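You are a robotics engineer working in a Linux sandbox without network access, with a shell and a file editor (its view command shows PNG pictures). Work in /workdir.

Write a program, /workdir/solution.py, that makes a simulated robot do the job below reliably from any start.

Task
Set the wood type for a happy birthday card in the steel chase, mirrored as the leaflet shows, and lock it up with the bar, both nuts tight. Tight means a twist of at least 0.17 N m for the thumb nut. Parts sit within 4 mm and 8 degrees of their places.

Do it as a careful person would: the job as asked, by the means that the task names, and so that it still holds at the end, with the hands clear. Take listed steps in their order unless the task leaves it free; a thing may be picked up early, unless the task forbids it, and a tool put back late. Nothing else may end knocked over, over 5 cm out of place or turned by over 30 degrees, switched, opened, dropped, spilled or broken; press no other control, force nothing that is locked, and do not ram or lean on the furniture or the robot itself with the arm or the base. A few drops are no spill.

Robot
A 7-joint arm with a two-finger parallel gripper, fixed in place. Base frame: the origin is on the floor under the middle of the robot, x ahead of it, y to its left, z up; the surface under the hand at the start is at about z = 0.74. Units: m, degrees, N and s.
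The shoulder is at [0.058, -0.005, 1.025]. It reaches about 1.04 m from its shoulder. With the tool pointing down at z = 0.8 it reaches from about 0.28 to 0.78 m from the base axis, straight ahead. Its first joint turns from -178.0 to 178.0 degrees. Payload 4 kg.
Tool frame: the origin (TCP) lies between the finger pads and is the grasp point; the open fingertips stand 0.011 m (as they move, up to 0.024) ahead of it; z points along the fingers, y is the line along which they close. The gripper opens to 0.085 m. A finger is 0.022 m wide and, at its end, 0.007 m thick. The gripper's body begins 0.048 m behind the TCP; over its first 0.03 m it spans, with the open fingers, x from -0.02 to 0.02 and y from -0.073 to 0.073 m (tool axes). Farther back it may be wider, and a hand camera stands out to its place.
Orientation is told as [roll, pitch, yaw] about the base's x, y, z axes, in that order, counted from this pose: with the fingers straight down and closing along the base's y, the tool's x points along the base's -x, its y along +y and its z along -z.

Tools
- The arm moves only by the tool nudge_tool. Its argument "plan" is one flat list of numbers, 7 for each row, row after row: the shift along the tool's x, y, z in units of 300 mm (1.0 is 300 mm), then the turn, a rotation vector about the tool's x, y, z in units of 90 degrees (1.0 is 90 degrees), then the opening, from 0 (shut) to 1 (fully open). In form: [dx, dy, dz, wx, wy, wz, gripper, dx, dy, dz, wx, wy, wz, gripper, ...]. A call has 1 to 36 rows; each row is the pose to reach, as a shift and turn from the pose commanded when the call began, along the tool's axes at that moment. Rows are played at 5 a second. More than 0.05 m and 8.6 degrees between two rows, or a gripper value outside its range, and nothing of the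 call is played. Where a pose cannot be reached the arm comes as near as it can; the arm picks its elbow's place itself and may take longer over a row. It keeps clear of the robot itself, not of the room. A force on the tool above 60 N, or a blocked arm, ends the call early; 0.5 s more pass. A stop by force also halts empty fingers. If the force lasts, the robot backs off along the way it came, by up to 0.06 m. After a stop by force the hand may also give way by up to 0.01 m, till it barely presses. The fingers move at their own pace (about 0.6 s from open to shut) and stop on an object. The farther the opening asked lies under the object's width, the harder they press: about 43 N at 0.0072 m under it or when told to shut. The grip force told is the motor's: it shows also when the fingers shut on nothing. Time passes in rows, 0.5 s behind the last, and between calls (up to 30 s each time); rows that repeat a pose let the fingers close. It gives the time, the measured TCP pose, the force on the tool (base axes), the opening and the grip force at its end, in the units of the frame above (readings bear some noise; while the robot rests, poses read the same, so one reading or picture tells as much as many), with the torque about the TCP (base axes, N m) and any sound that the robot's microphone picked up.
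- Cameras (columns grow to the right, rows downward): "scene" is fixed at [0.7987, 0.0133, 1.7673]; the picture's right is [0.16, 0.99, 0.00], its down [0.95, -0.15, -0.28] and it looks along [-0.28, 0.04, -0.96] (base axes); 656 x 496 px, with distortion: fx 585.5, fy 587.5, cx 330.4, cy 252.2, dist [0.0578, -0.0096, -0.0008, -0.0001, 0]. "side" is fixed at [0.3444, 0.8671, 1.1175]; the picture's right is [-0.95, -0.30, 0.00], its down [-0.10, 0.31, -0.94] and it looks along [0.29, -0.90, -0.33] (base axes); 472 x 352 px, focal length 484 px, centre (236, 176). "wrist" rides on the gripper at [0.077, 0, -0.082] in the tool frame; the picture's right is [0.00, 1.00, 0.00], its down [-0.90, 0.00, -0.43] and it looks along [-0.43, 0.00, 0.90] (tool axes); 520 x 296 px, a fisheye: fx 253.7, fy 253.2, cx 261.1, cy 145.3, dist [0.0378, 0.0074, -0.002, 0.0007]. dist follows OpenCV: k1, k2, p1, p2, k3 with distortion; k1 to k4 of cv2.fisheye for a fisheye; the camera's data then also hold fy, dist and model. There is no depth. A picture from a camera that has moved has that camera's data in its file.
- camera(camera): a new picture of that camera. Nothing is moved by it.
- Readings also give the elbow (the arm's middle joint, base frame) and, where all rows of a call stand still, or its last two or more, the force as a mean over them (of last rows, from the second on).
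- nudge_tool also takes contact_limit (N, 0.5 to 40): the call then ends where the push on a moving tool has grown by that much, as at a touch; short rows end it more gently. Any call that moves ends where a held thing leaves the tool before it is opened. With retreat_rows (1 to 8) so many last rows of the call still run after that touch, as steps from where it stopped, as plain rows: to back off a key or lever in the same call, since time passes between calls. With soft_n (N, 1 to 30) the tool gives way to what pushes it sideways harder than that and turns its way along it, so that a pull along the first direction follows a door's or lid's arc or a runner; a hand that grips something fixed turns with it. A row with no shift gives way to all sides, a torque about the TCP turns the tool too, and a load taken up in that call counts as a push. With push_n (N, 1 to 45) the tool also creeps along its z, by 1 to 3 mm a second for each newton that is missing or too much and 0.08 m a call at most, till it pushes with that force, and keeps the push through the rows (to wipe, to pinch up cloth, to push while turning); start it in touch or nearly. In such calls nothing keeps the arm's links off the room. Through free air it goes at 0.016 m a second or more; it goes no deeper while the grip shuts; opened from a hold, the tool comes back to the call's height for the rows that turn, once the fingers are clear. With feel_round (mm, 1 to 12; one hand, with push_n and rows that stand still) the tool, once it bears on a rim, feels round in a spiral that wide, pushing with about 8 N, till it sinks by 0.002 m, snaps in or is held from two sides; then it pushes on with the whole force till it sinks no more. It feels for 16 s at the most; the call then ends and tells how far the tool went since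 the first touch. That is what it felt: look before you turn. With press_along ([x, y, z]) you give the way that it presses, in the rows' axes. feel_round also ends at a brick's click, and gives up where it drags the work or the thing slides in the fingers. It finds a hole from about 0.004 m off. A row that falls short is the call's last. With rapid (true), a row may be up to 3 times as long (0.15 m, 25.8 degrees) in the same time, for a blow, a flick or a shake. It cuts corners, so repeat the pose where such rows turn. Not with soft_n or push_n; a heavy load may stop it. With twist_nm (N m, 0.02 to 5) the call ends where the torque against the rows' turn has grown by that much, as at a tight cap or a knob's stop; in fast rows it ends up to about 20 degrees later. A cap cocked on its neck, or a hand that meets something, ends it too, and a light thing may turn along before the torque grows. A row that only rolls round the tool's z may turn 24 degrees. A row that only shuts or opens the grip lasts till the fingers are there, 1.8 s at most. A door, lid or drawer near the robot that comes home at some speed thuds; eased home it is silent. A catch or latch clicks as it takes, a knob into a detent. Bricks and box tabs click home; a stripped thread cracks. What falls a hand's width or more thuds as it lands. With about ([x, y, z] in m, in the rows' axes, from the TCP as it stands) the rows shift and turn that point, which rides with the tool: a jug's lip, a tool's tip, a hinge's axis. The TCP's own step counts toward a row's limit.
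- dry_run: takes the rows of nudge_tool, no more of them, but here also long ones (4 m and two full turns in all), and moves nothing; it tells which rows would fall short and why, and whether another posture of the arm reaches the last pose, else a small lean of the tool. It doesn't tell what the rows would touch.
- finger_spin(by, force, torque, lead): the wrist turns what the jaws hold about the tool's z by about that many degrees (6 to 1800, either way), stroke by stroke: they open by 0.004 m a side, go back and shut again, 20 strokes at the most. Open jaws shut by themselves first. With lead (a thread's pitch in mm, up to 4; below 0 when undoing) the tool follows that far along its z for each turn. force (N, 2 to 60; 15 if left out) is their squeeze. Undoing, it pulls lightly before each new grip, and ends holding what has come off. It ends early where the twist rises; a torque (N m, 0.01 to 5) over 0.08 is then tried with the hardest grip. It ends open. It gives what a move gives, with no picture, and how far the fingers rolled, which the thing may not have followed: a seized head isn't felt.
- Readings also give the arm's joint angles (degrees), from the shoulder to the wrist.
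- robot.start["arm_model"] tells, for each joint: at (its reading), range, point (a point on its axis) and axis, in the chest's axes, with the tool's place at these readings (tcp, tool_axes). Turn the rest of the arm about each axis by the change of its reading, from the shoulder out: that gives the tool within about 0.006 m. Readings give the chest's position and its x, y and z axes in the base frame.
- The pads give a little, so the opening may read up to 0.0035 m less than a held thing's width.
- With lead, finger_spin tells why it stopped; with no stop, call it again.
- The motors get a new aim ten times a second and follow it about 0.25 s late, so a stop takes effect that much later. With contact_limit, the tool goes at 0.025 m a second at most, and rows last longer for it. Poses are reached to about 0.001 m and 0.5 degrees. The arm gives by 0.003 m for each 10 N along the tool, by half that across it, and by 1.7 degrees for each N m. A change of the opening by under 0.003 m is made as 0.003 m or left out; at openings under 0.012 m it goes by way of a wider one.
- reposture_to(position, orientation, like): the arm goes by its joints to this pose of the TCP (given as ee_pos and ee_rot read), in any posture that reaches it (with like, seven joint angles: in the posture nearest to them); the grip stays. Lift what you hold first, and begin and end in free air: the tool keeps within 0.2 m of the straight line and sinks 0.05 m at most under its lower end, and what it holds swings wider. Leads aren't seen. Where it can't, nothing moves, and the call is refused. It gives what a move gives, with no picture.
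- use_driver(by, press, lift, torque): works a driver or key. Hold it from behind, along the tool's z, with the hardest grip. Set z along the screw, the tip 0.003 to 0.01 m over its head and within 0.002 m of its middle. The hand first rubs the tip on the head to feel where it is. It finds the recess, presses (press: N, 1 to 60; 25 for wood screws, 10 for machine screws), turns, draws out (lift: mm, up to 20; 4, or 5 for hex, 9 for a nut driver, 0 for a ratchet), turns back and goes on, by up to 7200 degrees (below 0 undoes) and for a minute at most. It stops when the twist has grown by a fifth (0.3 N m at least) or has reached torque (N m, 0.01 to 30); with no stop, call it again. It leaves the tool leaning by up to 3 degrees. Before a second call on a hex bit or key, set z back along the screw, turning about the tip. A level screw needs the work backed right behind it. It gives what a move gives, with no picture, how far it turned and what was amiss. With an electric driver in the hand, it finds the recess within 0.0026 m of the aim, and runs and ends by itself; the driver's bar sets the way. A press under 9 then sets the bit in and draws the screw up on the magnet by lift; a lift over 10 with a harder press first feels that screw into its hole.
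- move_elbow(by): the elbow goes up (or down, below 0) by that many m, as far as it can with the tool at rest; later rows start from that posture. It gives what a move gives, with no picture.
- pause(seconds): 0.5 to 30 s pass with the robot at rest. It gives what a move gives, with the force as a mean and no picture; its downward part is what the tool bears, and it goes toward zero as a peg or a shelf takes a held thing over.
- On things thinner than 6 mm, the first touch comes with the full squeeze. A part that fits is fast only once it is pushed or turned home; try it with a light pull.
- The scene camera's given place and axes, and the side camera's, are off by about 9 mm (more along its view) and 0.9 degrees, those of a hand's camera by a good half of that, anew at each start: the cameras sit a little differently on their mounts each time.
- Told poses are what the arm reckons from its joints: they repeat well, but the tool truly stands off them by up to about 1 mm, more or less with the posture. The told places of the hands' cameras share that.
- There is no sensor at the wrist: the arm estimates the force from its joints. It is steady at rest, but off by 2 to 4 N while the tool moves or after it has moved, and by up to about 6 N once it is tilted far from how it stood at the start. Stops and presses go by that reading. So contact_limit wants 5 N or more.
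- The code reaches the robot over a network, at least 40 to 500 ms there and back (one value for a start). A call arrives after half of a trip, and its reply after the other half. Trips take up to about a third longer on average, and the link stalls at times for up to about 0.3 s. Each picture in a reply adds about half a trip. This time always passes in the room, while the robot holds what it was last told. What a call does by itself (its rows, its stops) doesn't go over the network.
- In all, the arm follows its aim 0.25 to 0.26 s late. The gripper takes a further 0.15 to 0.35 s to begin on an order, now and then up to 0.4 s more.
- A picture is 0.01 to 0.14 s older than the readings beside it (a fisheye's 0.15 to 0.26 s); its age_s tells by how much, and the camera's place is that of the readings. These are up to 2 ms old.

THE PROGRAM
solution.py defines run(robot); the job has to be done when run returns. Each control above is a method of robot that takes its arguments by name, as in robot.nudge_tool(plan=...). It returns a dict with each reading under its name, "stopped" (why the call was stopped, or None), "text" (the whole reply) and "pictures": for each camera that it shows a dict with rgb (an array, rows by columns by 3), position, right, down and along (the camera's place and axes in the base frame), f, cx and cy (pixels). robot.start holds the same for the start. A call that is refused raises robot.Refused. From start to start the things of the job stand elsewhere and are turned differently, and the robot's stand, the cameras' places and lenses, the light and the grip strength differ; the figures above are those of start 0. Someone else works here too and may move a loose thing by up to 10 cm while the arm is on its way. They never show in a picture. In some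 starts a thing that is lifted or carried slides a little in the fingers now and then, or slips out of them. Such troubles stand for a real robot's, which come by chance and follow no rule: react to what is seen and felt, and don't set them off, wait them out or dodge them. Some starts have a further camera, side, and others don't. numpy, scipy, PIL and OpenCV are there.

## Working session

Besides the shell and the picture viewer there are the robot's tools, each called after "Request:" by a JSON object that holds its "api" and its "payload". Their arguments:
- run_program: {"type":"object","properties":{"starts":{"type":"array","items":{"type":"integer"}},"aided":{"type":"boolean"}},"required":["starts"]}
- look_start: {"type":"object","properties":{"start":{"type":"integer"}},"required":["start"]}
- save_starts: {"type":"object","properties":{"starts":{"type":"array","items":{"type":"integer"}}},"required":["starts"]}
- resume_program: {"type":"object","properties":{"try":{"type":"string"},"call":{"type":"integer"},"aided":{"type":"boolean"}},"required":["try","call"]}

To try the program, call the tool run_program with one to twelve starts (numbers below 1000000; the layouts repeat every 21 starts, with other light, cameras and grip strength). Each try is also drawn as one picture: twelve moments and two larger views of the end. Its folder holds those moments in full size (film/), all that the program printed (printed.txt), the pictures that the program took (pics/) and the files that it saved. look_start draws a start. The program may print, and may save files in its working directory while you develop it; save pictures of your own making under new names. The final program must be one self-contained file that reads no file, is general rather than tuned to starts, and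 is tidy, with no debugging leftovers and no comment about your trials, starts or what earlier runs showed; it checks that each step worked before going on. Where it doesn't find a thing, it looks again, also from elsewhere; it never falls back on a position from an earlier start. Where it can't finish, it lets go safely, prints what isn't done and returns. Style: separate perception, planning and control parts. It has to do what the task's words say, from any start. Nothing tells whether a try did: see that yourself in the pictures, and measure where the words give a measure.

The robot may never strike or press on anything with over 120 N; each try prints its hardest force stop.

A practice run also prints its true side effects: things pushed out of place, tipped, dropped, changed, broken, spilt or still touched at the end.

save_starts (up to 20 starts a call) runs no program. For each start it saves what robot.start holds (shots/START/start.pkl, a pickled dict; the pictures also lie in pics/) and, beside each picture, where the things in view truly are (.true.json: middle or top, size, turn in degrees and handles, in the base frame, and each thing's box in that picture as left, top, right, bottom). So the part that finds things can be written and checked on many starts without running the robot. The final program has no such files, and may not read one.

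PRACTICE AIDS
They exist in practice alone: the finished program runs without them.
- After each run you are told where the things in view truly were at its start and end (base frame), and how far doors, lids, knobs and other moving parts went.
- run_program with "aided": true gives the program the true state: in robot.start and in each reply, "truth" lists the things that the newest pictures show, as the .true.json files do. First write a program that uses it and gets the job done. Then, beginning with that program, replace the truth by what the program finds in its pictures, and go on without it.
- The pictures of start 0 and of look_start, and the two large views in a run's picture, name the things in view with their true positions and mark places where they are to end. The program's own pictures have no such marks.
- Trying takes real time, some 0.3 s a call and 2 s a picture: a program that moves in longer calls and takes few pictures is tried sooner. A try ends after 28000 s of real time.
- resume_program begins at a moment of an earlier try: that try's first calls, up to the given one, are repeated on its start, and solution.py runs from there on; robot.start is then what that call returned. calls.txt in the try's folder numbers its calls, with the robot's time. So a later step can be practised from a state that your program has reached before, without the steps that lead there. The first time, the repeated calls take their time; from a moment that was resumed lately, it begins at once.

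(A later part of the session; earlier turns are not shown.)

```bash
cd /workdir && cat src/40_plan.py src/45_grasp.py
```

```text
# =============================================================================
# Planning: reach, clearance and routes
# =============================================================================

SHOULDER = np.array([0.06, 0.0, 1.0247])
WRIST_BEHIND = 0.3095
ARM_SPAN = 0.72
CARRY_HEIGHT = 0.048


def bearing(p):
    return np.arctan2(p[1] - SHOULDER[1], p[0] - SHOULDER[0])


def outward(p):
    return np.array([np.cos(bearing(p)), np.sin(bearing(p)), 0])


def wrist_turn(p, yaw):
    """About what the last joint reads with the hand at p and this yaw."""
    return wrap(yaw + np.pi - bearing(p))


def reachable(hand):
    wrist = hand.apply([0, 0, -WRIST_BEHIND]) - SHOULDER
    return (0.33 < np.linalg.norm(wrist) < ARM_SPAN and hand.R[:, 2] @ outward(hand.p) > -0.45
            and abs(wrist_turn(hand.p, yaw_and_lean(hand)[0])) < 155 * DEG)


@functools.lru_cache(100)
def hand_skin(opening):
    """Points on the hand, for an opening in whole mm, and the room that each of them wants."""
    points, margins = [], []
    wants = [(3, 1.0), (4, 1.5), (7, 3), (9, 4)] * 2 + [(12, 6)] * 2 + [(12, 8), (22, 10)]
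    for (low, high), (spacing, margin) in zip(finger_boxes(opening * MM) + PALM_BOXES + WRIST_BOXES, wants):
        axes = [np.linspace(a, b, int((b - a) / spacing) + 2) for a, b in zip(low, high)]
        grid = np.stack(np.meshgrid(*axes), -1).reshape(-1, 3)
        skin = grid[np.any((grid == low) | (grid == high), 1)]
        points.append(skin)
        margins.append(np.full(len(skin), margin))
    return np.vstack(points) * MM, np.concatenate(margins) * MM


def room(points, margins, things, table):
    """By how much the points keep more than their margins from the table and the things (0.02 at most)."""
    margins = np.broadcast_to(margins, len(points))
    least = min(0.02, (points[:, 2] - margins).min() - table)
    for thing in things:
        close = np.linalg.norm(points - thing.middle, axis=1) < thing.shape.radius + 0.03
        if close.any():
            spare = 0.012 if thing.shape is LEAFLET else 0
            least = min(least, (thing.distance(points[close]) - margins[close]).min() - spare)
    return least


def clearance(hand, opening, things, table):
    points, margins = hand_skin(round(opening / MM))
    return room(hand.apply(points), margins, things, table)


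def interpolate(start, joint, goals, pace):
    """Poses along straight legs, such that the wrist never turns through the end of its range."""
    p, (yaw, lean) = start.p, yaw_and_lean(start)
    yaw = joint + wrap(wrist_turn(p, yaw) - joint) + bearing(p) - np.pi
    path = []
    for goal in goals:
        to_yaw, to_lean = yaw_and_lean(goal)
        nearest = yaw + wrap(to_yaw - yaw)
        if abs(nearest - yaw) < 30 * DEG and abs(nearest + np.pi - bearing(goal.p)) < 200 * DEG:
            to_yaw = nearest
        else:
            to_yaw = wrist_turn(goal.p, to_yaw) + bearing(goal.p) - np.pi
        swing = abs(to_yaw - yaw) + np.linalg.norm(to_lean - lean)
        count = int(max(np.linalg.norm(goal.p - p) / pace, swing / (8 * DEG))) + 1
        for t in np.arange(1, count + 1) / count:
            path.append(hand_pose(p + t * (goal.p - p), yaw + t * (to_yaw - yaw), lean + t * (to_lean - lean)))
        p, yaw, lean = goal.p, to_yaw, to_lean
    return path


def raised(hand, opening, load, height):
    """The hand lifted, if need be, so that neither it nor its load hangs below that height."""
    points = hand_skin(round(opening / MM))[0]
    if load:
        points = np.vstack([points, load.pose.apply(load.shape.corners)])
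    return hand.shifted(max(0, height - hand.apply(points)[:, 2].min()) * UP)


def route(start, joint, goal, opening, load, bench):
    """Poses that lead up, across and down to the goal, clear of everything; None if there are none."""
    def is_clear(hand):
        return (clearance(hand, opening, bench.things, bench.table) > 0.004 and
                (not load or room((hand @ load.pose).apply(load.shape.points), 0.006, bench.things, bench.table) > 0))

    for extra in (0, 0.02, 0.06, 0.15, 0.27):
        first, last = (raised(pose, opening, load, bench.table + CARRY_HEIGHT + extra) for pose in (start, goal))
        hub = np.r_[bench.chase.pose.p[:2], max(first.p[2], last.p[2])] if bench.all(CHASE) else first.p
        for via in ([], [Pose(hub, first.R), Pose(hub, last.R)]):
            if all(map(is_clear, interpolate(first, joint, [*via, last], 0.04)[:-1])):
                legs = [first, *via, last, goal]
                return [pose for pose, before in zip(legs, [start, *legs]) if abs(before.step_to(pose)).max() > 1e-4]
    return None


# =============================================================================
# Planning: where to look from
# =============================================================================

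def facing(target, distance, yaw, lean):
    """The hand pose that has the target at that distance, in the part of the picture above the fingers."""
    hand = hand_pose((0, 0, 0), yaw, lean)
    eye = hand @ CAMERA_IN_HAND
    return hand.shifted(target - distance * eye.R @ unit(np.array([0, -0.15, 1])) - eye.p)


def can_look(hand, bench):
    return reachable(hand) and clearance(hand, MAX_OPENING, bench.things, bench.table) > 0.015


def overview_poses(swing=0):
    """High places that see the whole table between them, all swung round the robot by so many degrees."""
    poses = []
    for radius, angle, lean in [(0.48, 0, 8), (0.48, -42, 8), (0.66, -34, 22), (0.66, -11, 22), (0.66, 11, 22),
                                (0.66, 34, 22), (0.48, 42, 8)]:
        out = turn((angle + swing) * DEG * UP)[:, 0]
        hand = hand_pose((0, 0, 0), (angle + swing) * DEG + np.pi, np.cross(out, UP) * lean * DEG)
        poses.append(hand.shifted(np.r_[SHOULDER[:2], 1.18] + radius * out - hand.apply(CAMERA_IN_HAND.p)))
    return poses


def poses_around(target, bench):
    """Places all round a target, turned and leaned in many ways, from which the camera's seat shows."""
    poses = []
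    for swing, roll, pitch in [(135, 0, 0), (90, 0, 25), (45, 0, -12), (0, 25, 10), (0, -25, 10), (-45, 0, -12),
                               (-90, 0, 25), (-135, 0, 0)]:
        yaw = bearing(target) + np.pi + swing * DEG
        lean = turn(yaw * UP) @ [roll * DEG, pitch * DEG, 0]
        options = (facing(target, distance, yaw, lean + more * DEG * np.cross(outward(target), UP))
                   for more in (0, 10, 20) for distance in (0.21, 0.26, 0.32))
        poses += itertools.islice((hand for hand in options if can_look(hand, bench)), 1)
    return poses


def poses_over(target, offsets, distance, bench, yaw=None):
    """Like poses that look at the target, shifted by the offsets (away from the robot, and to its left)."""
    neutral = bearing(target) + np.pi
    yaws = ([] if yaw is None else [yaw]) + [neutral + swing * DEG for swing in (0, 45, -45, 90, -90, 140, -140)]
    for farther, lean, yaw in itertools.product((0, 0.05, 0.12), (8, 0, 20, 32, 45), yaws):
        hand = facing(target, distance + farther, yaw, lean * DEG * np.cross(outward(target), UP))
        poses = [hand.shifted(turn(yaw * UP) @ [-ahead, -left, 0]) for ahead, left in offsets]
        if all(can_look(pose, bench) for pose in poses):
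            return poses
    return []


def poses_beside(thing, bench):
    """Places that see a thing aslant from its four sides, as far as they can be reached, and one from above."""
    poses = poses_over(thing.middle, [(0, 0)], 0.16, bench)
    for k in range(4):
        side = turn((thing.heading + k * 90 * DEG) * UP)[:, 0]
        yaws = sorted((thing.heading + (k + 1) * 90 * DEG + half for half in (0, np.pi)),
                      key=lambda yaw: abs(wrist_turn(thing.middle, yaw)))
        options = (facing(thing.middle, height, yaw, lean * DEG * np.cross(outward(thing.middle), UP)).shifted(aside * side)
                   for height, aside in [(0.16, 0.14), (0.2, 0.14), (0.17, 0.09)] for lean in (0, 15, 30) for yaw in yaws)
        poses += itertools.islice((hand for hand in options if can_look(hand, bench)), 1)
    return poses


# =============================================================================
# Planning: the forme, and how each part gets to its place in it
# =============================================================================

ROWS = (("*YPPAH*", 1), ("YADHTRIB", -1))
SPARE_TYPE = "EL"
PLATE_TOP, SPACER_Y, STUD_Y, WALL_X, ROW_PLAY = 6.0, 7.0, -48.0, 83.0, 2.5


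@dataclass(eq=False)
class Slot:
    """A place in the chase. Type is set from one wall on; `row` tells on which side of the spacer."""
    name: str
    shape: Shape
    pose: Pose
    let_go: float = 0.0
    row: int = 0
    first: bool = False


def forme():
    """All places in the order of the leaflet's steps, in the chase's frame."""
    def at(x, y, z=0.0):
        return Pose(np.array([x, y, PLATE_TOP + z]) * MM)

    slots = [Slot("the spacer", SPACER, at(0, SPACER_Y))]
    for letters, row in ROWS:
        edge = -WALL_X
        for i, letter in enumerate(letters):
            block = BLOCKS[letter]
            place = at(edge + block.width / 2, SPACER_Y + row * (9 + block.LENGTH / 2))
            slots.append(Slot(f"{letter} in the {'top' if row > 0 else 'bottom'} row", block, place, 4 * MM, row, i == 0))
            edge += block.width
    slots.append(Slot("the bar", BAR, at(0, STUD_Y)))
    return slots + [Slot(f"the {side} nut", NUT, at(x, STUD_Y, 7), 6 * MM) for side, x in (("left", -119), ("right", 119))]


def alike(shape):
    """The turns about its own z after which a part does just as well."""
    count = 12 if shape is NUT else 2 if getattr(shape, "reversible", True) else 1
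    return [Pose.flat((0, 0, 0), k * 2 * np.pi / count) for k in range(count)]


def is_in_place(thing, slot, chase, shift=2.8 * MM, angle=5 * DEG):
    """Whether a part sits in that place. Type has its row's play; a nut may still stand high on its stud."""
    seen = slot.pose.inv() @ chase.pose.inv() @ thing.pose
    offset = seen.p - [abs(slot.row) * ROW_PLAY / 2 * MM, 0, 0]
    twist = 0 if slot.shape is NUT else min(abs(wrap(seen.yaw - other.yaw)) for other in alike(slot.shape))
    return (thing.shape is slot.shape and thing.side == 0 and np.hypot(*offset[:2]) < shift
            and -2.2 * MM < offset[2] < 2.2 * MM + (slot.let_go if slot.shape is NUT else 0)
            and max(twist, seen.tilt) < min(angle, shift / slot.shape.radius))


@dataclass(eq=False)
class Grasp:
    """Where the hand is in the part's frame, and the part's width between the pads."""
    hand: Pose
    width: float
    cost: float

    @property
    def open(self):
        return self.width + 7 * MM


def handle_of(shape):
    """The box by which a part is held, and how many mm the fingertips may reach down it, best first."""
    if shape is NUT:
        return box(12, 12, (0, 10)) * MM, (5.2, 4.2)
    if shape is BAR:
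        return shape.boxes[1], (11, 9)
    return shape.boxes[0], (10, 8) if shape is SPACER else (7.5, 6, 10)


def grasps_of(part, slides=(0, 2, -2, 4, -4, 6.5, -6.5)):
    """For each way to turn the hand to a part, the grasps that differ in depth and in place along the pads."""
    (low, high), depths = handle_of(part.shape)
    half, up = (high - low) / 2, np.eye(3)[np.argmax(abs(part.pose.R[2]))] * np.sign(max(part.pose.R[2], key=abs))
    if part.shape is NUT:
        closings = [(turn(k * 30 * DEG * UP)[:, 0], 2 * half[0]) for k in range(12)]
    else:
        closings = [(sign * axis, 2 * size) for axis, size in zip(np.eye(3), half) for sign in (1, -1)
                    if axis @ up == 0 and size < 0.03]
    for pitch in (0, 7, -7, 14, -14, 22, -22, 30, -30, 40, -40, 50, -50, 60, -60):
        for y, width in closings:
            z = -turn(pitch * DEG * y) @ up
            x = np.cross(y, z)
            to_face = (half / np.maximum(abs(z), 1e-6)).min()
            yield sorted((Grasp(Pose((low + high) / 2 + (depth * MM - to_face - fingertip(width)) * z + slide * MM * x,
                                     np.c_[x, y, z]), width, abs(slide) + 3 * rank)
                          for rank, depth in enumerate(depths) for slide in slides), key=lambda grasp: grasp.cost)


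def hover(hand, opening, load, bench):
    """Where the hand waits and looks before it goes down to that pose."""
    return raised(hand.shifted(0.03 * UP), opening, load, bench.table + CARRY_HEIGHT)


def can_reach(pose, grasp, bench):
    hand = pose @ grasp.hand
    return reachable(hand) and reachable(hand.shifted(0.05 * UP))


def grasp_room(part, grasp, others, bench):
    """The room that the hand has about a part: open, shut, and on its way from above."""
    hand, everything = part.pose @ grasp.hand, [part, *others]
    trials = [(hand, grasp.open, everything), (hand, grasp.width, others), (hand.shifted(0.012 * UP), grasp.open, everything)]
    least = np.inf
    for pose, opening, things in trials:
        least = min(least, clearance(pose, opening, things, bench.table))
        if least < -MM:
            break
    return least


def plan_move(part, goals, bench, accept=lambda goal: True):
    """A grasp that serves both where the part is and at one of the goals, as (grasp, goal); None if none does."""
    others = [thing for thing in bench.things if thing is not part]
    slides = (0,) if part.shape is NUT else (0, 2, -2, 4, -4, 6.5, -6.5) + (20, -20) * (part.shape is SPACER)
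    accept = functools.lru_cache(None)(accept)
    for wanted in (0.3 * MM, -0.5 * MM):
        for family in grasps_of(part, slides):
            if not can_reach(part.pose, family[0], bench):
                continue
            within = [goal for goal in goals if can_reach(goal, family[0], bench)
                      and clearance(goal @ family[0].hand, family[0].open, [], bench.table) > -8 * MM]
            within.sort(key=lambda goal: abs(wrist_turn(goal.p, yaw_and_lean(goal @ family[0].hand)[0])) > 110 * DEG)
            for grasp in family if within else []:
                if grasp_room(part, grasp, others, bench) > wanted:
                    for goal in within:
                        if grasp_room(Thing(part.shape, goal), grasp, others, bench) > wanted and accept(goal):
                            return grasp, goal
    return None


def plan_setting(part, slot, bench):
    """The move that takes an upright part straight to its place."""
    place = (bench.chase.pose @ slot.pose).shifted(slot.let_go * UP)
    return plan_move(part, [place @ other for other in alike(part.shape)], bench) if part.side == 0 else None


def plan_staging(part, slot, bench, moves=3):
    """A move to a free spot, standing or lying so that the way to its slot takes at most that many moves more."""
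    def leads_on(goal, more):
        before, part.pose = part.pose, goal
        try:
            return bool(plan_setting(part, slot, bench) if more == 0 else plan_staging(part, slot, bench, more))
        finally:
            part.pose = before

    spots = free_spots(part, bench)
    for more in range(moves):
        sides = [0] if more == 0 else [part.side if part.side < 5 else 1] if part.side else []
        for side, spot in itertools.product(sides, spots):
            plan = plan_move(part, free_poses(part, side, spot, bench), bench, lambda goal: leads_on(goal, more))
            if plan:
                return plan
    return None


def free_poses(part, side, spot, bench):
    """The poses in which a part has room to rest on that side at that spot."""
    poses = [Pose.flat(spot, bearing(spot) + k * 45 * DEG) @ part.shape.rests[side] for k in range(8)]
    return [pose for pose in poses if has_room(Thing(part.shape, pose), part, bench)]


def plan_clearing(part, bench):
    """A move that takes a part out of the way."""
    return plan_move(part, [pose for spot in free_spots(part, bench) for pose in free_poses(part, part.side, spot, bench)], bench)


def plan_parking(part, grasp, bench):
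    """Where a part that is held can be put down: where it came from, or else at a free spot."""
    goals = [pose for spot in free_spots(part, bench) for pose in free_poses(part, part.side, spot, bench)]
    goals = [goal for goal in goals if can_reach(goal, grasp, bench)
             and grasp_room(Thing(part.shape, goal), grasp, bench.things, bench) > 0]
    return goals[0] if goals and (bench.in_chase(part) or part.slant > 5 * DEG) else part.pose


def in_the_way(slot, things, bench):
    """Those of the things that take up the room which a part needs on its way into the slot."""
    place = bench.chase.pose @ slot.pose
    path = [Thing(slot.shape, place @ Pose([x * MM, 0, z * MM])) for x, z in [(0, 0), (5 * abs(slot.row), 12), (0, 25)]]
    return [thing for thing in things
            if min(step.distance(thing.pose.apply(thing.shape.points)).min() for step in path) < 0]


def has_room(thing, instead_of, bench):
    points = thing.pose.apply(thing.shape.points)
    others = [other for other in bench.things if other is not instead_of]
    return room(points + 4 * MM * UP, 3 * MM, others, bench.table) > 0


def free_spots(part, bench, count=3):
    """Places on the mat or in the trays with most room about them, within easy reach."""
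    places = np.vstack([bench.mat, *(tray.pose.apply(Patch((0, 0), 0.06, 0.015).at(5 * MM).reshape(-1, 3))
                                     for tray in bench.all(TRAY))])
    free = np.min([thing.distance(places) if thing.shape is not TRAY else
                   box_distance(thing.pose.local(places), TRAY.boxes[1:]) for thing in bench.things if thing is not part], 0)
    worth = np.minimum(free, part.shape.radius + 0.05) - 0.3 * abs(np.linalg.norm(places[:, :2], axis=1) - 0.55)
    worth -= 0.03 * np.linalg.norm(places - bench.chase.pose.p, axis=1)
    spots = []
    for i in np.argsort(-worth):
        if len(spots) < count and free[i] > 0.025 and all(np.linalg.norm(places[i] - spot) > 0.08 for spot in spots):
            spots.append(places[i])
    return spots
```

```bash
cd /workdir && cat src/50_arm.py && sed -n 1,215p src/60_job.py
```

```text
# =============================================================================
# Control: the arm
# =============================================================================

class Trouble(Exception):
    """A step did not work out; the job goes on from a fresh look."""


class Lost(Trouble):
    """Things stand so unlike what was known that the whole table wants a fresh look."""


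class Arm:
    """Moves the hand to poses in the base frame and takes pictures."""

    def __init__(self, robot):
        self.robot, self.camera = robot, Camera()
        self.asked = MAX_OPENING
        self.load = None
        self._read(robot.start)
        self.aim = self.pose

    def _read(self, reply):
        self.reply = reply
        self.pose = Pose(reply["ee_pos"], Rotation.from_euler("xyz", reply["ee_rot"], True).as_matrix() @ FINGERS_DOWN)
        self.opening, self.force, self.twist = reply["opening"], np.array(reply["wrist_force"]), reply["moment"][2]
        self.joint = reply["joint angles"][6] * DEG

    def _play(self, path, **guards):
        """One call of rows. They count from the pose last commanded, which is kept track of as `aim`."""
        rows = []
        for pose in path:
            step = self.aim.inv() @ pose
            rows += [*(step.p / 0.3), *(Rotation.from_matrix(step.R).as_rotvec() / (90 * DEG)), self.asked / MAX_OPENING]
        try:
            self._read(self.robot.nudge_tool(plan=[float(value) for value in rows], **guards))
        except self.robot.Refused as refusal:
            raise Trouble(str(refusal)) from refusal
        stopped = self.reply["stopped"] or ("out of reach" if "out of reach" in self.reply["text"] else None)
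        miss = path[-1].step_to(self.pose)
        if stopped or "push_n" in guards or np.linalg.norm(miss[:3]) > 5 * MM:
            self.aim = self.pose
        else:
            self.aim = path[-1] if guards else path[-1].moved(0.25 * miss)
        return stopped

    def move(self, *goals, pace=0.04, rest=0, **guards):
        """Goes through the poses, `pace` m a row. Returns why it was stopped, or None."""
        path = interpolate(self.aim, self.joint, goals, pace)
        path += path[-1:] * rest
        while path:
            count = 1
            while count < min(len(path), 36) and np.linalg.norm(self.aim.step_to(path[count])[3:]) < 170 * DEG:
                count += 1
            stopped, path = self._play(path[:count], **guards), path[count:]
            if stopped:
                return stopped
        return None

    def roll(self, angle, step, sink=0.0):
        """Turns the hand about its fingers, clockwise as it looks, `step` a row, and advances it by `sink` meanwhile."""
        calls = int(abs(angle) / (160 * DEG)) + 1
        rows = int(abs(angle) / calls / step) + 1
        for _ in range(calls):
            stopped = self._play([self.aim @ Pose.flat((0, 0, t * sink), t * angle)
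                                  for t in np.arange(1, rows + 1) / (rows * calls)])
            if stopped:
                raise Trouble(stopped)

    def rise(self, height):
        """Straight up, until neither the hand nor its load hangs below that height."""
        return self.move(raised(self.aim, self.opening, self.load, height), pace=0.015, rest=2)

    def straighten(self, goal):
        """Goes up, and then by the joints to a high pose, with the elbow over the line from shoulder to hand."""
        self.move(hand_pose([*self.pose.p[:2], max(self.pose.p[2], goal.p[2] + 0.02)], *yaw_and_lean(self.pose)))
        angles = Rotation.from_matrix(goal.R @ FINGERS_DOWN).as_euler("xyz", True)
        try:
            self._read(self.robot.reposture_to(position=goal.p.tolist(), orientation=angles.tolist(),
                                               like=[float(bearing(goal.p) / DEG), 10, 0, 100, 0, 60, 0]))
        except self.robot.Refused:
            return
        self.aim = self.pose

    def grip(self, opening):
        self.asked = float(np.clip(opening, 0, MAX_OPENING))
        self._play([self.aim] * 3)

    def grips(self, width):
        return -4.5 * MM < self.opening - width < 2.5 * MM

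    def look(self):
        riders = [Thing(Shape("hand", fill=finger_boxes(self.opening) + PALM_BOXES), self.pose)]
        picture = self.robot.camera(camera="wrist")["pictures"]["wrist"]
        return View(picture, self.pose, self.camera, riders)


# =============================================================================
# Control: looking
# =============================================================================

WHOLE_TABLE = Patch((0.6, 0), (0.42, 0.75), 4 * MM)
TRIANGLE = [(-0.03, -0.06), (0.04, 0), (-0.03, 0.06)]
SQUARE = [(-0.06, -0.06), (0.05, -0.06), (0.05, 0.06), (-0.06, 0.06)]
LINE = [(0, -0.12), (0, 0), (0, 0.12)]


class Scout:
    """Takes the camera round and keeps the bench up to date."""

    def __init__(self, arm, bench, slots):
        self.arm, self.bench = arm, bench
        self.stock = Counter([slot.shape for slot in slots] + [BLOCKS[name] for name in SPARE_TYPE])

    def travel(self, goal, rest=2):
        arm = self.arm
        legs = route(arm.aim, arm.joint, goal, max(arm.opening, arm.asked), arm.load, self.bench)
        if legs is None:
            raise Trouble("there is no clear way")
        stopped = arm.move(*legs or [goal], rest=rest)
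        if stopped:
            raise Trouble(stopped)

    def look_from(self, poses):
        self.arm.asked = MAX_OPENING
        views = []
        for pose in poses:
            self.travel(pose)
            views.append(self.arm.look())
        return views

    def look_at(self, place, offsets=TRIANGLE, distance=0.22):
        place = np.r_[place[:2], self.bench.table + 0.015]
        return self.look_from(poses_over(place, offsets, distance, self.bench, yaw_and_lean(self.arm.aim)[0]))

    def missing(self):
        return self.stock - Counter(thing.shape for thing in self.bench.things)

    def get_bearings(self):
        """Finds everything afresh. Only what was set in the chase is looked for where it was."""
        arm, bench = self.arm, self.bench
        first_time = not bench.all(CHASE)
        contents = [] if first_time else [Thing(thing.shape, bench.chase.pose.inv() @ thing.pose)
                                          for thing in bench.things if bench.in_chase(thing)]
        far = self.find_chase()
        chase = bench.chase
        bench.things += [Thing(thing.shape, chase.pose @ thing.pose) for thing in contents]
        close = self.look_from(poses_around(chase.pose.p, bench))
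        bench.move_chase(fit(chase, far + close, bench.things, (9, 9, 3, 0.3, 0.3, 5), (12, 8, 5, 3, 2, 1.5),
                             camera=arm.camera if first_time else None).pose)
        bench.table = chase.pose.p[2]
        bench.review(close, chase.pose.p, CHASE.radius)
        bench.discover_mat(far)
        for shape, count in [(TRAY, 2), (BOARD, 1)]:
            bench.discover(shape, far, WHOLE_TABLE, count, least=0.2)
        for thing in sorted(bench.all(TRAY, BOARD), key=lambda thing: thing.pose.p[1]):
            close += self.look_from(poses_over(thing.pose.p, LINE if thing.shape is BOARD else SQUARE, 0.25, bench))
            bench.confirm(thing, close)
        self.take_stock(close, *bench.extent())

    def find_chase(self):
        """Looks over the whole table, from other places if need be, and starts the bench anew."""
        arm, bench = self.arm, self.bench
        for swing in (0, 10, -10):
            arm.straighten(overview_poses(swing)[0])
            views = self.look_from(overview_poses(swing))
            arm.camera.gain = balance(views)
            bench.things = []
            bench.discover(LEAFLET, views, WHOLE_TABLE, least=0.2)
            if bench.discover(CHASE, views, WHOLE_TABLE, least=0.2):
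                return views
        raise Lost("the chase is not to be seen")

    def take_stock(self, views, centre, half):
        """Adds whichever missing parts the pictures show about a place, with a closer look at those that lie."""
        bench = self.bench
        for shape in (BAR, SPACER):
            if self.missing()[shape]:
                bench.discover(shape, views, Patch(centre[:2], half + shape.radius, 3 * MM), floors=[10])
        patch = Patch(centre[:2], half, 1.3 * MM)
        if self.missing()[NUT]:
            bench.discover(NUT, views, patch, self.missing()[NUT], floors=[3])
        bench.discover_type(views, patch)
        for shape in {shape.width: shape for shape in self.missing_type()}.values():
            for suspect in bench.suspects(shape, views, patch):
                if self.missing_type() and bench.is_free(suspect):
                    around = self.look_from(poses_beside(suspect, bench))
                    bench.identify(suspect, self.missing_type(), around or views_of(suspect, views))

    def missing_type(self):
        return [shape for shape in self.missing() if isinstance(shape, Block)]

    def look_again(self, place):
        """Brings what is known about one place up to date."""
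        views = self.look_at(place)
        if views:
            self.bench.review(views, place, 0.13)
            self.take_stock(views, place, 0.14)

    def search(self, shape, origin):
        """Looks at all the table near the work, from a place outward, until no part of that shape is missing."""
        centre, half = self.bench.extent()
        places = Patch(centre, half - 0.12, 0.18).at(self.bench.table).reshape(-1, 3)
        for place in sorted(places, key=lambda place: np.linalg.norm(place - origin)):
            if self.missing()[shape]:
                self.look_again(place)


# =============================================================================
# Control: handling one part
# =============================================================================

NUT_WIDTH, NUT_OPEN, STROKE = 0.024, 0.030, 260 * DEG
TIGHT = 0.23


class Setter:
    """Picks parts up, puts them down, sets them in the chase and tightens the nuts."""

    def __init__(self, arm, bench, scout):
        self.arm, self.bench, self.scout = arm, bench, scout

    def pick(self, part, grasp):
        arm, bench = self.arm, self.bench
        arm.asked = grasp.open
        self.scout.travel(hover(part.pose @ grasp.hand, grasp.open, None, bench))
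        view = arm.look()
        if not bench.confirm(part, [view]):
            bench.things.remove(part)
            raise Trouble("it is not where it was")
        if isinstance(part.shape, Block) and part.side == 0 and not bench.reread(part, view):
            raise Trouble("it is not what it seemed")
        hand = part.pose @ grasp.hand
        if arm.move(hand.shifted(0.015 * UP), hand, pace=0.005, contact_limit=8):
            raise Trouble("the hand met something")
        arm.grip(0)
        if not arm.grips(grasp.width):
            arm.grip(grasp.open)
            raise Trouble("the grip missed")
        held = arm.pose.inv() @ part.pose
        arm.load = Thing(part.shape, held.shifted([0, -held.apply(part.shape.middle)[1], 0]))
        bench.things.remove(part)
        if arm.move(arm.aim.shifted(0.02 * UP), pace=0.005, contact_limit=20):
            raise Trouble("it did not come up")

    def carry(self, grasp, goal):
        """Takes the load over a goal and sees how it sits in the hand by now. Returns the picture."""
        arm = self.arm
        self.scout.travel(hover(goal @ arm.load.pose.inv(), arm.opening, arm.load, self.bench))
        view = arm.look()
        held = find_in_hand(arm.load, view) if arm.grips(grasp.width) else None
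        if held is None:
            raise Trouble("it is no longer held as it was")
        arm.load = held
        view.riders.append(Thing(held.shape, arm.pose @ held.pose))
        return view

    def release(self, part, grasp, pose):
        """Lets go of the load, which comes to rest at that pose, and lifts the hand off it."""
        arm = self.arm
        arm.grip(grasp.open)
        arm.load, part.pose = None, pose
        self.bench.things.append(part)
        arm.move(hover(arm.aim, grasp.open, None, self.bench), pace=0.015, rest=2)

    def put_down(self, part, grasp, goal):
        """Lowers the load, from over the goal, until it touches down."""
        arm = self.arm
        hand = goal @ arm.load.pose.inv()
        arm.move(hand.shifted(0.02 * UP), hand.shifted(-MM * UP), pace=0.003, contact_limit=6)
        self.release(part, grasp, goal)

    def shift(self, part, grasp, goal):
        """Moves a part to another place outside the chase."""
        self.pick(part, grasp)
        self.carry(grasp, goal)
        self.put_down(part, grasp, goal)
        if not self.bench.confirm(part, [self.arm.look()]):
            self.bench.things.remove(part)
            raise Trouble("it did not stay as it was put down")

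    def park(self, part, grasp):
        """Gets rid of a load that cannot be taken to its goal."""
        arm = self.arm
        if arm.grips(grasp.width):
            goal = plan_parking(part, grasp, self.bench)
            self.scout.travel(hover(goal @ arm.load.pose.inv(), arm.opening, arm.load, self.bench))
            self.put_down(part, grasp, goal)
        arm.load = None

    def set_in(self, part, grasp, goal, slot):
        """Takes a part to its slot. Where it does not go down, it is lifted, looked at and tried again."""
        arm, bench = self.arm, self.bench
        way_round = Pose(R=turn(round((bench.chase.pose.inv() @ goal).yaw / DEG) * DEG * UP))
        self.pick(part, grasp)
        for dx, dy in [(0, 0), (0, 0), (1.2, 0), (0, -1.2), (-1.2, 0), (0, 1.2)]:
            if not bench.follow_chase([self.carry(grasp, goal)]):
                raise Lost("the chase has moved")
            place = bench.chase.pose @ slot.pose

            def hand_at(x, y, z):
                return place @ Pose(np.array([x + dx, y + dy, z]) * MM) @ way_round @ arm.load.pose.inv()

            (self.slide_into_row if slot.row else self.lower_onto_pins)(slot, hand_at)
            if not arm.grips(grasp.width):
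                raise Trouble("it left the fingers")
            if place.local((arm.pose @ arm.load.pose).p)[2] < slot.let_go + 1.8 * MM:
                break
        else:
            raise Trouble("it does not go down")
```

```bash
cd /workdir && sed -n 215,420p src/60_job.py; cat tmp/dev.py tmp/trace.py tmp/harness.py
```

```text
            raise Trouble("it does not go down")
        self.release(part, grasp, place.shifted(slot.let_go * UP * (slot.shape is NUT)) @ way_round)
        if not bench.confirm(part, [arm.look()]):
            bench.things.remove(part)
        if part not in bench.things or not is_in_place(part, slot, bench.chase):
            raise Trouble("it does not sit in its place")

    def slide_into_row(self, slot, hand_at):
        """Down beside its place, over to the spacer, down along it, and up against the row; then it eases off."""
        arm, depth = self.arm, slot.let_go / MM
        beside, along, against = (4.5, 1.5 * slot.row), 2.0 if slot.first else 1.0, -0.4 * slot.row
        if (arm.move(hand_at(*beside, 27), pace=0.01)
                or arm.move(hand_at(*beside, 12.8), pace=0.004, contact_limit=8)
                or arm.move(hand_at(along, against, 12.8), hand_at(along, against, depth), pace=0.002, contact_limit=10)):
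            return
        arm.move(hand_at(-0.6, against, depth), hand_at(-0.6, against, depth), hand_at(0.6, 0.3 * slot.row, depth),
                 pace=0.002, contact_limit=14)

    def lower_onto_pins(self, slot, hand_at):
        """Straight down. The bar first comes in from the front, and so pushes the type up to the spacer."""
        arm = self.arm
        front = [hand_at(0, -3, 28), hand_at(0, -3, 18.5)] if slot.shape is BAR else []
        if not arm.move(*front, hand_at(0, 0, 18.5 if front else 13), pace=0.005, rest=1, contact_limit=10):
            arm.move(hand_at(0, 0, -0.5), pace=0.002, contact_limit=6 if slot.shape is NUT else 8)

    def tighten(self, nut, slot):
        """Turns a nut down its stud, stroke by stroke, until the arm feels the twist that is asked for."""
        arm, bench = self.arm, self.bench

        def ready():
            seat = (bench.chase.pose @ slot.pose).p
            tips = max(nut.pose.p[2] + 2 * MM, seat[2] + 5 * MM)
            return hand_pose([*seat[:2], tips + fingertip(NUT_WIDTH)], bearing(seat) + np.pi + STROKE / 2)

        arm.asked = NUT_OPEN
        self.scout.travel(hover(ready(), NUT_OPEN, None, bench))
        idle = []
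        for _ in range(14):
            view = arm.look()
            bench.follow_chase([view])
            seat = bench.chase.pose @ slot.pose
            if not bench.gauge(nut, seat, view):
                bench.things.remove(nut)
                raise Trouble("it is not on its stud")
            if arm.move(ready(), pace=0.005, contact_limit=8):
                raise Trouble("the hand met something")
            idle.append(arm.twist)
            arm.grip(0)
            if not arm.grips(NUT_WIDTH):
                arm.grip(NUT_OPEN)
                raise Trouble("the grip missed")
            if seat.local(nut.pose.p)[2] > 1.2 * MM:
                arm.roll(STROKE, 14 * DEG, MM)
                idle.append(arm.twist)
                is_tight = False
            else:
                is_tight = self.feel_for_twist(np.mean(idle))
            arm.grip(NUT_OPEN)
            if is_tight:
                arm.rise(bench.table + CARRY_HEIGHT)
                return
            idle.append(arm.twist)
            arm.roll(-STROKE, 20 * DEG)
            idle.append(arm.twist)
        raise Trouble("it does not get tight")

    def feel_for_twist(self, idle, steps=20):
        """One slow stroke, which ends once the mean of five readings shows the twist."""
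        twists = []
        for _ in range(steps):
            self.arm.roll(STROKE / steps, 7 * DEG, 0.7 * MM / steps)
            twists.append(self.arm.twist - idle)
            if len(twists) >= 5 and np.mean(twists[-5:]) > TIGHT:
                return True
        return False


# =============================================================================
# Control: the job
# =============================================================================

MOST_STEPS, MOST_SETBACKS = 150, 7


class Job:
    """Fills the slots in their order, and looks again whenever a step has not worked."""

    def __init__(self, robot):
        self.arm, self.bench, self.slots = Arm(robot), Bench(), forme()
        self.scout = Scout(self.arm, self.bench, self.slots)
        self.setter = Setter(self.arm, self.bench, self.scout)
        self.tight, self.in_hand = set(), None

    def occupant(self, slot):
        return next((t for t in self.bench.all(slot.shape) if is_in_place(t, slot, self.bench.chase)), None)

    def to_do(self):
        if not self.bench.all(CHASE):
            return self.slots
        locked = self.tight | {slot for slot in self.slots if slot.shape is BAR and self.tight}
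        return [slot for slot in self.slots if slot not in locked and (slot.shape is NUT or not self.occupant(slot))]

    def fill(self, slot):
        """Brings a slot one move nearer to being done."""
        bench, setter = self.bench, self.setter
        if self.occupant(slot):
            setter.tighten(self.occupant(slot), slot)
            return self.tight.add(slot)
        done = [self.occupant(other) for other in self.slots[:self.slots.index(slot)]]
        loose = [thing for thing in bench.things if thing.shape not in FIXTURES and thing not in done]
        blocking = in_the_way(slot, loose, bench)
        parts = sorted((thing for thing in loose if thing.shape is slot.shape), key=lambda thing: thing not in blocking)
        if not parts:
            self.scout.search(slot.shape, self.arm.pose.p)
            if self.scout.missing()[slot.shape]:
                raise Lost("it is not to be found")
            return None
        for thing in blocking:
            if thing is not parts[0]:
                return self.handle(setter.shift, thing, plan_clearing(thing, bench))
        parts = parts[:1] if blocking else parts
        for part in parts:
            plan = plan_setting(part, slot, bench)
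            if plan:
                return self.handle(setter.set_in, part, plan, slot)
        for part in parts:
            plan = plan_staging(part, slot, bench)
            if plan:
                return self.handle(setter.shift, part, plan)
        raise Trouble("the hand has no room to take it")

    def handle(self, action, part, plan, *more):
        if plan is None:
            raise Trouble("something is in the way")
        self.in_hand = part, plan[0]
        action(part, *plan, *more)

    def empty_hand(self):
        if self.arm.load:
            self.setter.park(*self.in_hand)
        self.arm.rise(self.bench.table + CARRY_HEIGHT)

    def recover(self, afresh):
        place = self.arm.pose.p
        self.empty_hand()
        if afresh or not self.bench.all(CHASE):
            self.scout.get_bearings()
        else:
            self.scout.look_again(place)

    def inspect(self):
        """Looks at the whole forme, so that what is out of place counts as not done."""
        centre = self.bench.chase.pose.p
        views = self.scout.look_at(centre, LINE)
        self.bench.follow_chase(views)
        self.bench.review(views, centre, CHASE.radius)

    def work(self):
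        """Returns why the job was given up, or None once it is done."""
        setbacks, inspected, due = Counter(), set(), self.scout.get_bearings
        for _ in range(MOST_STEPS):
            slot = next(iter(self.to_do()), None)
            try:
                if due:
                    due()
                    due = None
                elif (slot is None or slot.shape is BAR) and slot not in inspected:
                    self.inspect()
                    inspected.add(slot)
                elif slot:
                    inspected.discard(None)
                    self.fill(slot)
                else:
                    return None
            except Trouble as trouble:
                setbacks[slot] += 1
                if setbacks[slot] > MOST_SETBACKS:
                    return str(trouble)
                afresh = isinstance(trouble, Lost) or due == self.scout.get_bearings or setbacks[slot] % 3 == 0
                due = functools.partial(self.recover, afresh)
        return "it takes too many moves"

    def stand_back(self):
        """Leaves the hand empty, open and well above the work."""
        try:
            self.empty_hand()
        except Trouble:
            self.arm.move(self.arm.aim.shifted(-0.3 * UP), pace=0.004, contact_limit=6)
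            self.arm.grip(self.arm.opening + 0.01)
            self.arm.load = None
        self.arm.rise(self.bench.table + 0.12)
        self.arm.grip(MAX_OPENING)


def run(robot):
    job = Job(robot)
    reason = job.work()
    job.stand_back()
    if reason:
        print(f"Stopped ({reason}). Not done: {', '.join(slot.name for slot in job.to_do())}.")
    else:
        print("The type is set and locked up, and both nuts are tight.")
import glob,pickle,sys,time
for f in sorted(glob.glob('/workdir/src/*.py')): exec(compile(open(f).read(),f,'exec'))
np.set_printoptions(precision=2,suppress=True,linewidth=200)
def handof(r): return Pose(r['ee_pos'],Rotation.from_euler('xyz',r['ee_rot'],degrees=True).as_matrix()@FINGERS_DOWN)
def mkview(r,m,cam):
    h=handof(m); return View(r['pictures']['wrist'],h,cam,[Thing(Shape('hand',fill=finger_boxes(m['opening'])+PALM_BOXES),h)])
def drawv(v,things,S=2,scene=()):
    im=cv2.resize(v.rgb[:,:,::-1].astype(np.uint8),None,fx=S,fy=S,interpolation=cv2.INTER_CUBIC)
    for t in things:
        P=t.edges_toward(v.eye.p)[0]; P=P[v.shows(P,[x for x in scene if x is not t])]
        for u in v.project(P): cv2.circle(im,tuple(np.round(((u+0.5)*S-0.5)*16).astype(int)),12,(255,255,0),-1,cv2.LINE_AA,4)
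    return im
def mont(ims,n,name='/workdir/tmp/a.png'):
    ims=list(ims); ims+=[ims[0]*0]*(-len(ims)%n); cv2.imwrite(name,np.vstack([np.hstack(ims[i:i+n]) for i in range(0,len(ims),n)]))
def parfit(make,par,pose,views,spans=(6,4,3,2,1.5),free=(0,1,5)):
    par=np.array(par,float)
    for span in spans:
        th=Thing(make(*par),pose); rows=[]
        D=[]
        for k in range(len(par)):
            s2=make(*(par+1e-3*np.eye(len(par))[k]))
            from scipy.spatial import cKDTree
            d,i=cKDTree(s2.points).query(th.shape.points); D.append(np.where(d[:,None]<1e-5,(s2.points[i]-th.shape.points)/1e-3,0)@pose.R.T)
        for v in views:
            seen=v.shows(pose.apply(th.shape.points),[th])
            p,o,g,c=match_edges(th,v,[],span)
            rows.append((np.c_[np.c_[g,np.cross(p-pose.p,g)][:,free],np.array([(d[seen]*g).sum(1) for d in D]).T],o,c))
        n=len(free)+len(par); st=robust_solve(*map(np.concatenate,zip(*rows)),np.diag([1.]*len(free)+[0.05]*len(par)),np.zeros(n),max(.35,span/5))
        s6=np.zeros(6); s6[list(free)]=st[:len(free)]; pose=pose.moved(s6); par=par+st[len(free):]
    th=Thing(make(*par),pose); print(par,pose.p*1e3,round(pose.yaw/DEG,2),round(support(th,views,[]),2)); return th
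def tri(obs,x0=(0.6,0,0.8)):
    from scipy.optimize import least_squares
    r=least_squares(lambda X:np.concatenate([v.project(X)-u for v,u in obs]),x0); return r.x*1e3,r.fun
def onz(v,u,z):
    from scipy.optimize import least_squares
    return least_squares(lambda X:v.project(np.r_[X,z])-u,v.eye.p[:2]+0.01).x*1e3
def loadlog(d):
    log=pickle.load(open(f'/workdir/runs/{d}/log.pkl','rb'))
    return log
def unpack(r):
    r=dict(r); r['pictures']={k:dict(v,rgb=cv2.imdecode(v['rgb'],1)) for k,v in r.get('pictures',{}).items()}; return r
def logviews(log,cam):
    V=[];m=None
    for i,(name,kw,r) in enumerate(log):
        if name=='camera': v=mkview(unpack(r),m,cam); v.truth=r.get('truth',[]); v.call=i; V.append(v)
        elif 'ee_pos' in r: m=r
    return V
class EndOfLog(BaseException): pass
class Replay:
    class Refused(Exception): pass
    def __init__(s,log,upto=10**9): s.log=log; s.i=0; s.start=unpack(log[0][2]); s.upto=upto; s.warned=False
    def __getattr__(s,name):
        def call(**kw):
            s.i+=1
            if s.i>=min(len(s.log),s.upto): raise EndOfLog
            n,k,r=s.log[s.i]
            if n!=name: print('diverged at',s.i,n,name); raise EndOfLog
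            if 'refused' in r: raise s.Refused(r['refused'])
            return unpack(r)
        return call
def truthname(t): return {'daisy':'*','chase':'chase'}.get(t['name'].split()[0] if 'daisy' in t['name'] else t['name'].split()[-1], t['name'].split()[1].upper())
def compare(things,V):
    T={(t['name'],tuple(t['centre'])):t for v in V for t in v.truth}.values(); out=[];used=set()
    for t in T:
        if 'chase' in t['name']: continue
        c=[x for x in things if isinstance(x.shape,Block) and np.linalg.norm(x.middle-t['centre'])<0.008]
        if not c: out.append('MISS '+truthname(t)); continue
        x=c[0]; used.add(id(x)); e=(x.middle-t['centre'])/MM; dy=wrap(x.pose.yaw-t['yaw']*DEG)/DEG
        if x.shape.reversible or t['tilt']: dy=(dy+90)%180-90
        if x.shape.name!=truthname(t) or abs(e).max()>1.3 or abs(dy)>1.5: out.append('%s~%s %s %.1f'%(truthname(t),x.shape.name,e.round(1),dy))
    return out,[x.shape.name for x in things if isinstance(x.shape,Block) and id(x) not in used]
SH={s.name:s for s in [*BLOCKS.values(),CHASE,TRAY,BOARD,BAR,SPACER,NUT,LEAFLET]}
def state(s):
    th,p,R,g,tb=pickle.load(open(f'/workdir/tmp/state{s}.pkl','rb')); cam=Camera(); cam.mount=Pose(p,R); cam.gain=g; b=Bench(); b.table=tb
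    b.things=[Thing(SH[n],Pose(p,R)) for n,p,R in th]; return cam,b,logviews(loadlog(f'011_start{s}'),cam)
def crop(v,X,things=(),half=32,S=4):
    u=v.project(np.array(X,float)); im=drawv(v,things,S); im=cv2.copyMakeBorder(im,*[400]*4,cv2.BORDER_CONSTANT); c=np.clip((u*S+400).astype(int),200,[im.shape[1]-200,im.shape[0]-200])
    return im[c[1]-half*S:c[1]+half*S,c[0]-half*S:c[0]+half*S]
def bestviews(V,X,n):
    X=np.array(X,float); return sorted([v for v in V if v.shows(X[None])[0]],key=lambda v:np.linalg.norm(v.eye.p-X))[:n]
def resume(d,call):
    s=pickle.load(open(f'/workdir/runs/{d}/states.pkl','rb'))[call]; cam=Camera(); cam.mount=Pose(*s['mount']); cam.gain=s['gain']; b=Bench(); b.table=s['table']; b.mat=s['mat']
    b.things=[Thing(SH[n],Pose(p,R)) for n,p,R in s['things']]; return cam,b,logviews(loadlog(d),cam)


TRACE=open('trace.txt','w')
def say(*a): print(*a,file=TRACE,flush=True)
def r1(v): return ' '.join('%.1f'%x for x in np.ravel(v))
def stp(a,b): return r1(a.step_to(b)/np.repeat([MM,DEG],3))
def wrapm(cls,name,after):
    f=getattr(cls,name)
    def g(self,*a,**k):
        r=f(self,*a,**k); after(self,r,*a,**k); return r
    setattr(cls,name,g)
CUR={}
def ncall(arm): return arm.robot.__dict__.get('i',len(arm.robot.log)-1)+globals().get('CALL0',0)
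_fill=Job.fill
def fill(self,slot,*a,**k):
    CUR['job']=self; CUR['slot']=slot; say('== #%d t%.0f'%(ncall(self.arm),self.arm.reply['time_s']),slot.name)
    save_state(self)
    try: return _fill(self,slot,*a,**k)
    except Trouble as e: say('  !! TROUBLE #%d'%ncall(self.arm),e); print('#%d'%ncall(self.arm),slot.name,'trouble:',str(e)[:60]); raise
Job.fill=fill
def inslot(pose):
    j=CUR['job']; s=CUR['slot'].pose.inv()@j.bench.chase.pose.inv()@pose
    if abs(s.yaw)>np.pi/2: s=s@Pose.flat((0,0,0),np.pi)
    return stp(Pose(),s)
def _mv(self,r,*g,**k):
    if r or ('contact_limit' in k and self.load and 'job' in CUR and CUR['job'].bench.in_chase(Thing(self.load.shape,self.pose@self.load.pose)) and self.pose.p[2]<0.80): say('   #%d'%ncall(self),'move',('STOP '+r[:45]) if r else '', 'at',inslot(self.pose@self.load.pose) if self.load and 'job' in CUR else r1(self.pose.p*1e3),'F',r1(self.force@CUR['job'].bench.chase.pose.R) if 'job' in CUR else '')
wrapm(Arm,'move',_mv)
def _pk(self,r,part,grasp):
    say('   #%d'%ncall(self.arm),'picked at',r1(part.middle*1e3),'side',part.side,'slant %.0f'%(part.slant/DEG),'w %.1f open %.1f'%(grasp.width*1e3,self.arm.opening*1e3),'grasp',r1(grasp.hand.p*1e3),'tilt %.0f'%(grasp.hand.tilt/DEG),'j',r1(self.arm.reply['joint angles']))
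wrapm(Setter,'pick',_pk)
_fih=find_in_hand
def find_in_hand(load,view):
    t=_fih(load,view); say('   in hand:',(stp(load.pose,t.pose),'%.2f'%support(Thing(t.shape,view.hand@t.pose),[view],[])) if t else None); return t
_conf=Bench.confirm
def confirm(self,t,views):
    p=t.pose; r=_conf(self,t,views)
    if 'job' in CUR and (not r or not CUR.get('review')): say('   confirm',t.shape.name,r,'%.2f'%self.evidence(t,views_of(t,views)),'moved',stp(p,t.pose),('slot '+inslot(t.pose)) if self.in_chase(t) else '')
    return r
Bench.confirm=confirm
_fc=Bench.follow_chase
def follow_chase(self,views):
    p=self.chase.pose; r=_fc(self,views); say('   chase',r,'%.2f'%support(self.chase,views,self.things),stp(p,self.chase.pose)); return r
Bench.follow_chase=follow_chase
wrapm(Scout,'get_bearings',lambda s,r:say('known',' '.join(t.shape.name for t in s.bench.things),'| missing',[k.name for k in s.missing()],'table %.1f'%(s.bench.table*1e3)))

STATES={}
def save_state(j):
    b,a=j.bench,j.arm
    STATES[ncall(a)]=dict(things=[(t.shape.name,t.pose.p,t.pose.R) for t in b.things],table=b.table,mat=b.mat,mount=(a.camera.mount.p,a.camera.mount.R),gain=a.camera.gain,aim=(a.aim.p,a.aim.R),asked=a.asked)
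def load_state(self):
    import base64
    s=pickle.loads(base64.b64decode(RESUME)); b,a=self.bench,self.arm
    SH={x.name:x for x in [*BLOCKS.values(),CHASE,TRAY,BOARD,BAR,SPACER,NUT,LEAFLET]}
    b.things=[Thing(SH[n],Pose(p,R)) for n,p,R in s['things']]; b.table=s['table']; b.mat=s['mat']; a.camera.mount=Pose(*s['mount']); a.camera.gain=s['gain']; a.aim=Pose(*s['aim']); a.asked=s['asked']
    Scout.get_bearings=_gb
_gb=Scout.get_bearings
if 'RESUME' in globals(): Scout.get_bearings=load_state

_rv=Bench.review
def review(self,*a):
    CUR['review']=1; before=list(self.things); _rv(self,*a); CUR['review']=0
    say('   review dropped',[t.shape.name for t in before if t not in self.things])
Bench.review=review
wrapm(Bench,'_adopt',lambda b,r,*a:(r and 'job' in CUR or any(t.side for t in r)) and say('   adopt',[(t.shape.name,t.side,'%.0f'%(t.slant/DEG),r1(t.middle*1e3)) for t in r],['%.2f'%e for e,_ in a[0]][:6]))
wrapm(Bench,'suspects',lambda b,r,sh,*a:say('   suspects',sh.name,[(t.side,r1(t.middle*1e3)) for t in r]))
wrapm(Bench,'reread',lambda b,r,t,v:r or say('   reread ->',t.shape.name))
wrapm(Bench,'gauge',lambda b,r,nut,seat,v:say('   #%d gauge'%ncall(CUR['job'].arm),r,r1(seat.local(nut.pose.p)/MM),'%.2f'%support(nut,[v],[])))
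_ft=Setter.feel_for_twist
def feel(self,idle,*a):
    n=len(self.arm.robot.log); r=_ft(self,idle,*a); say('   twist',r,'idle %.2f'%idle,' '.join('%.2f'%(x[2]['moment'][2]-idle) for x in self.arm.robot.log[n:]),'grip',self.arm.reply['gripper_force']); return r
Setter.feel_for_twist=feel
_rec=Job.recover
def recover(self,afresh):
    say('  recover #%d'%ncall(self.arm),'afresh' if afresh else '')
    try: _rec(self,afresh)
    except Trouble as e: say('  !! TROUBLE in recovery #%d'%ncall(self.arm),e); print('#%d recovery trouble:'%ncall(self.arm),str(e)[:60]); raise
    say('   missing',[k.name for k in self.scout.missing()])
Job.recover=recover
wrapm(Setter,'shift',lambda s,r,part,g,goal:print('#%d staged'%ncall(s.arm),part.shape.name))


import pickle, traceback, time
class Recorder:
    def __init__(s, robot): s.r=robot; s.start=robot.start; s.Refused=robot.Refused; s.log=[('start',{},s.pack(robot.start))]
    def pack(s, r):
        r=dict(r); r['pictures']={k:dict(v,rgb=cv2.imencode('.png',v['rgb'])[1]) for k,v in r.get('pictures',{}).items() if k=='wrist'}; return r
    def __getattr__(s, name):
        def call(**kw):
            try: r=getattr(s.r,name)(**kw)
            except s.Refused as e: s.log.append((name,kw,{'refused':str(e)})); raise
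            s.log.append((name,kw,s.pack(r))); return r
        return call
_run=run
def run(robot):
    global REC
    REC=rec=Recorder(robot)
    try: _run(rec)
    except SystemExit: pass
    except Exception: print(traceback.format_exc()[-700:])
    finally: pickle.dump(rec.log,open('log.pkl','wb')); pickle.dump(STATES,open('states.pkl','wb'))
```

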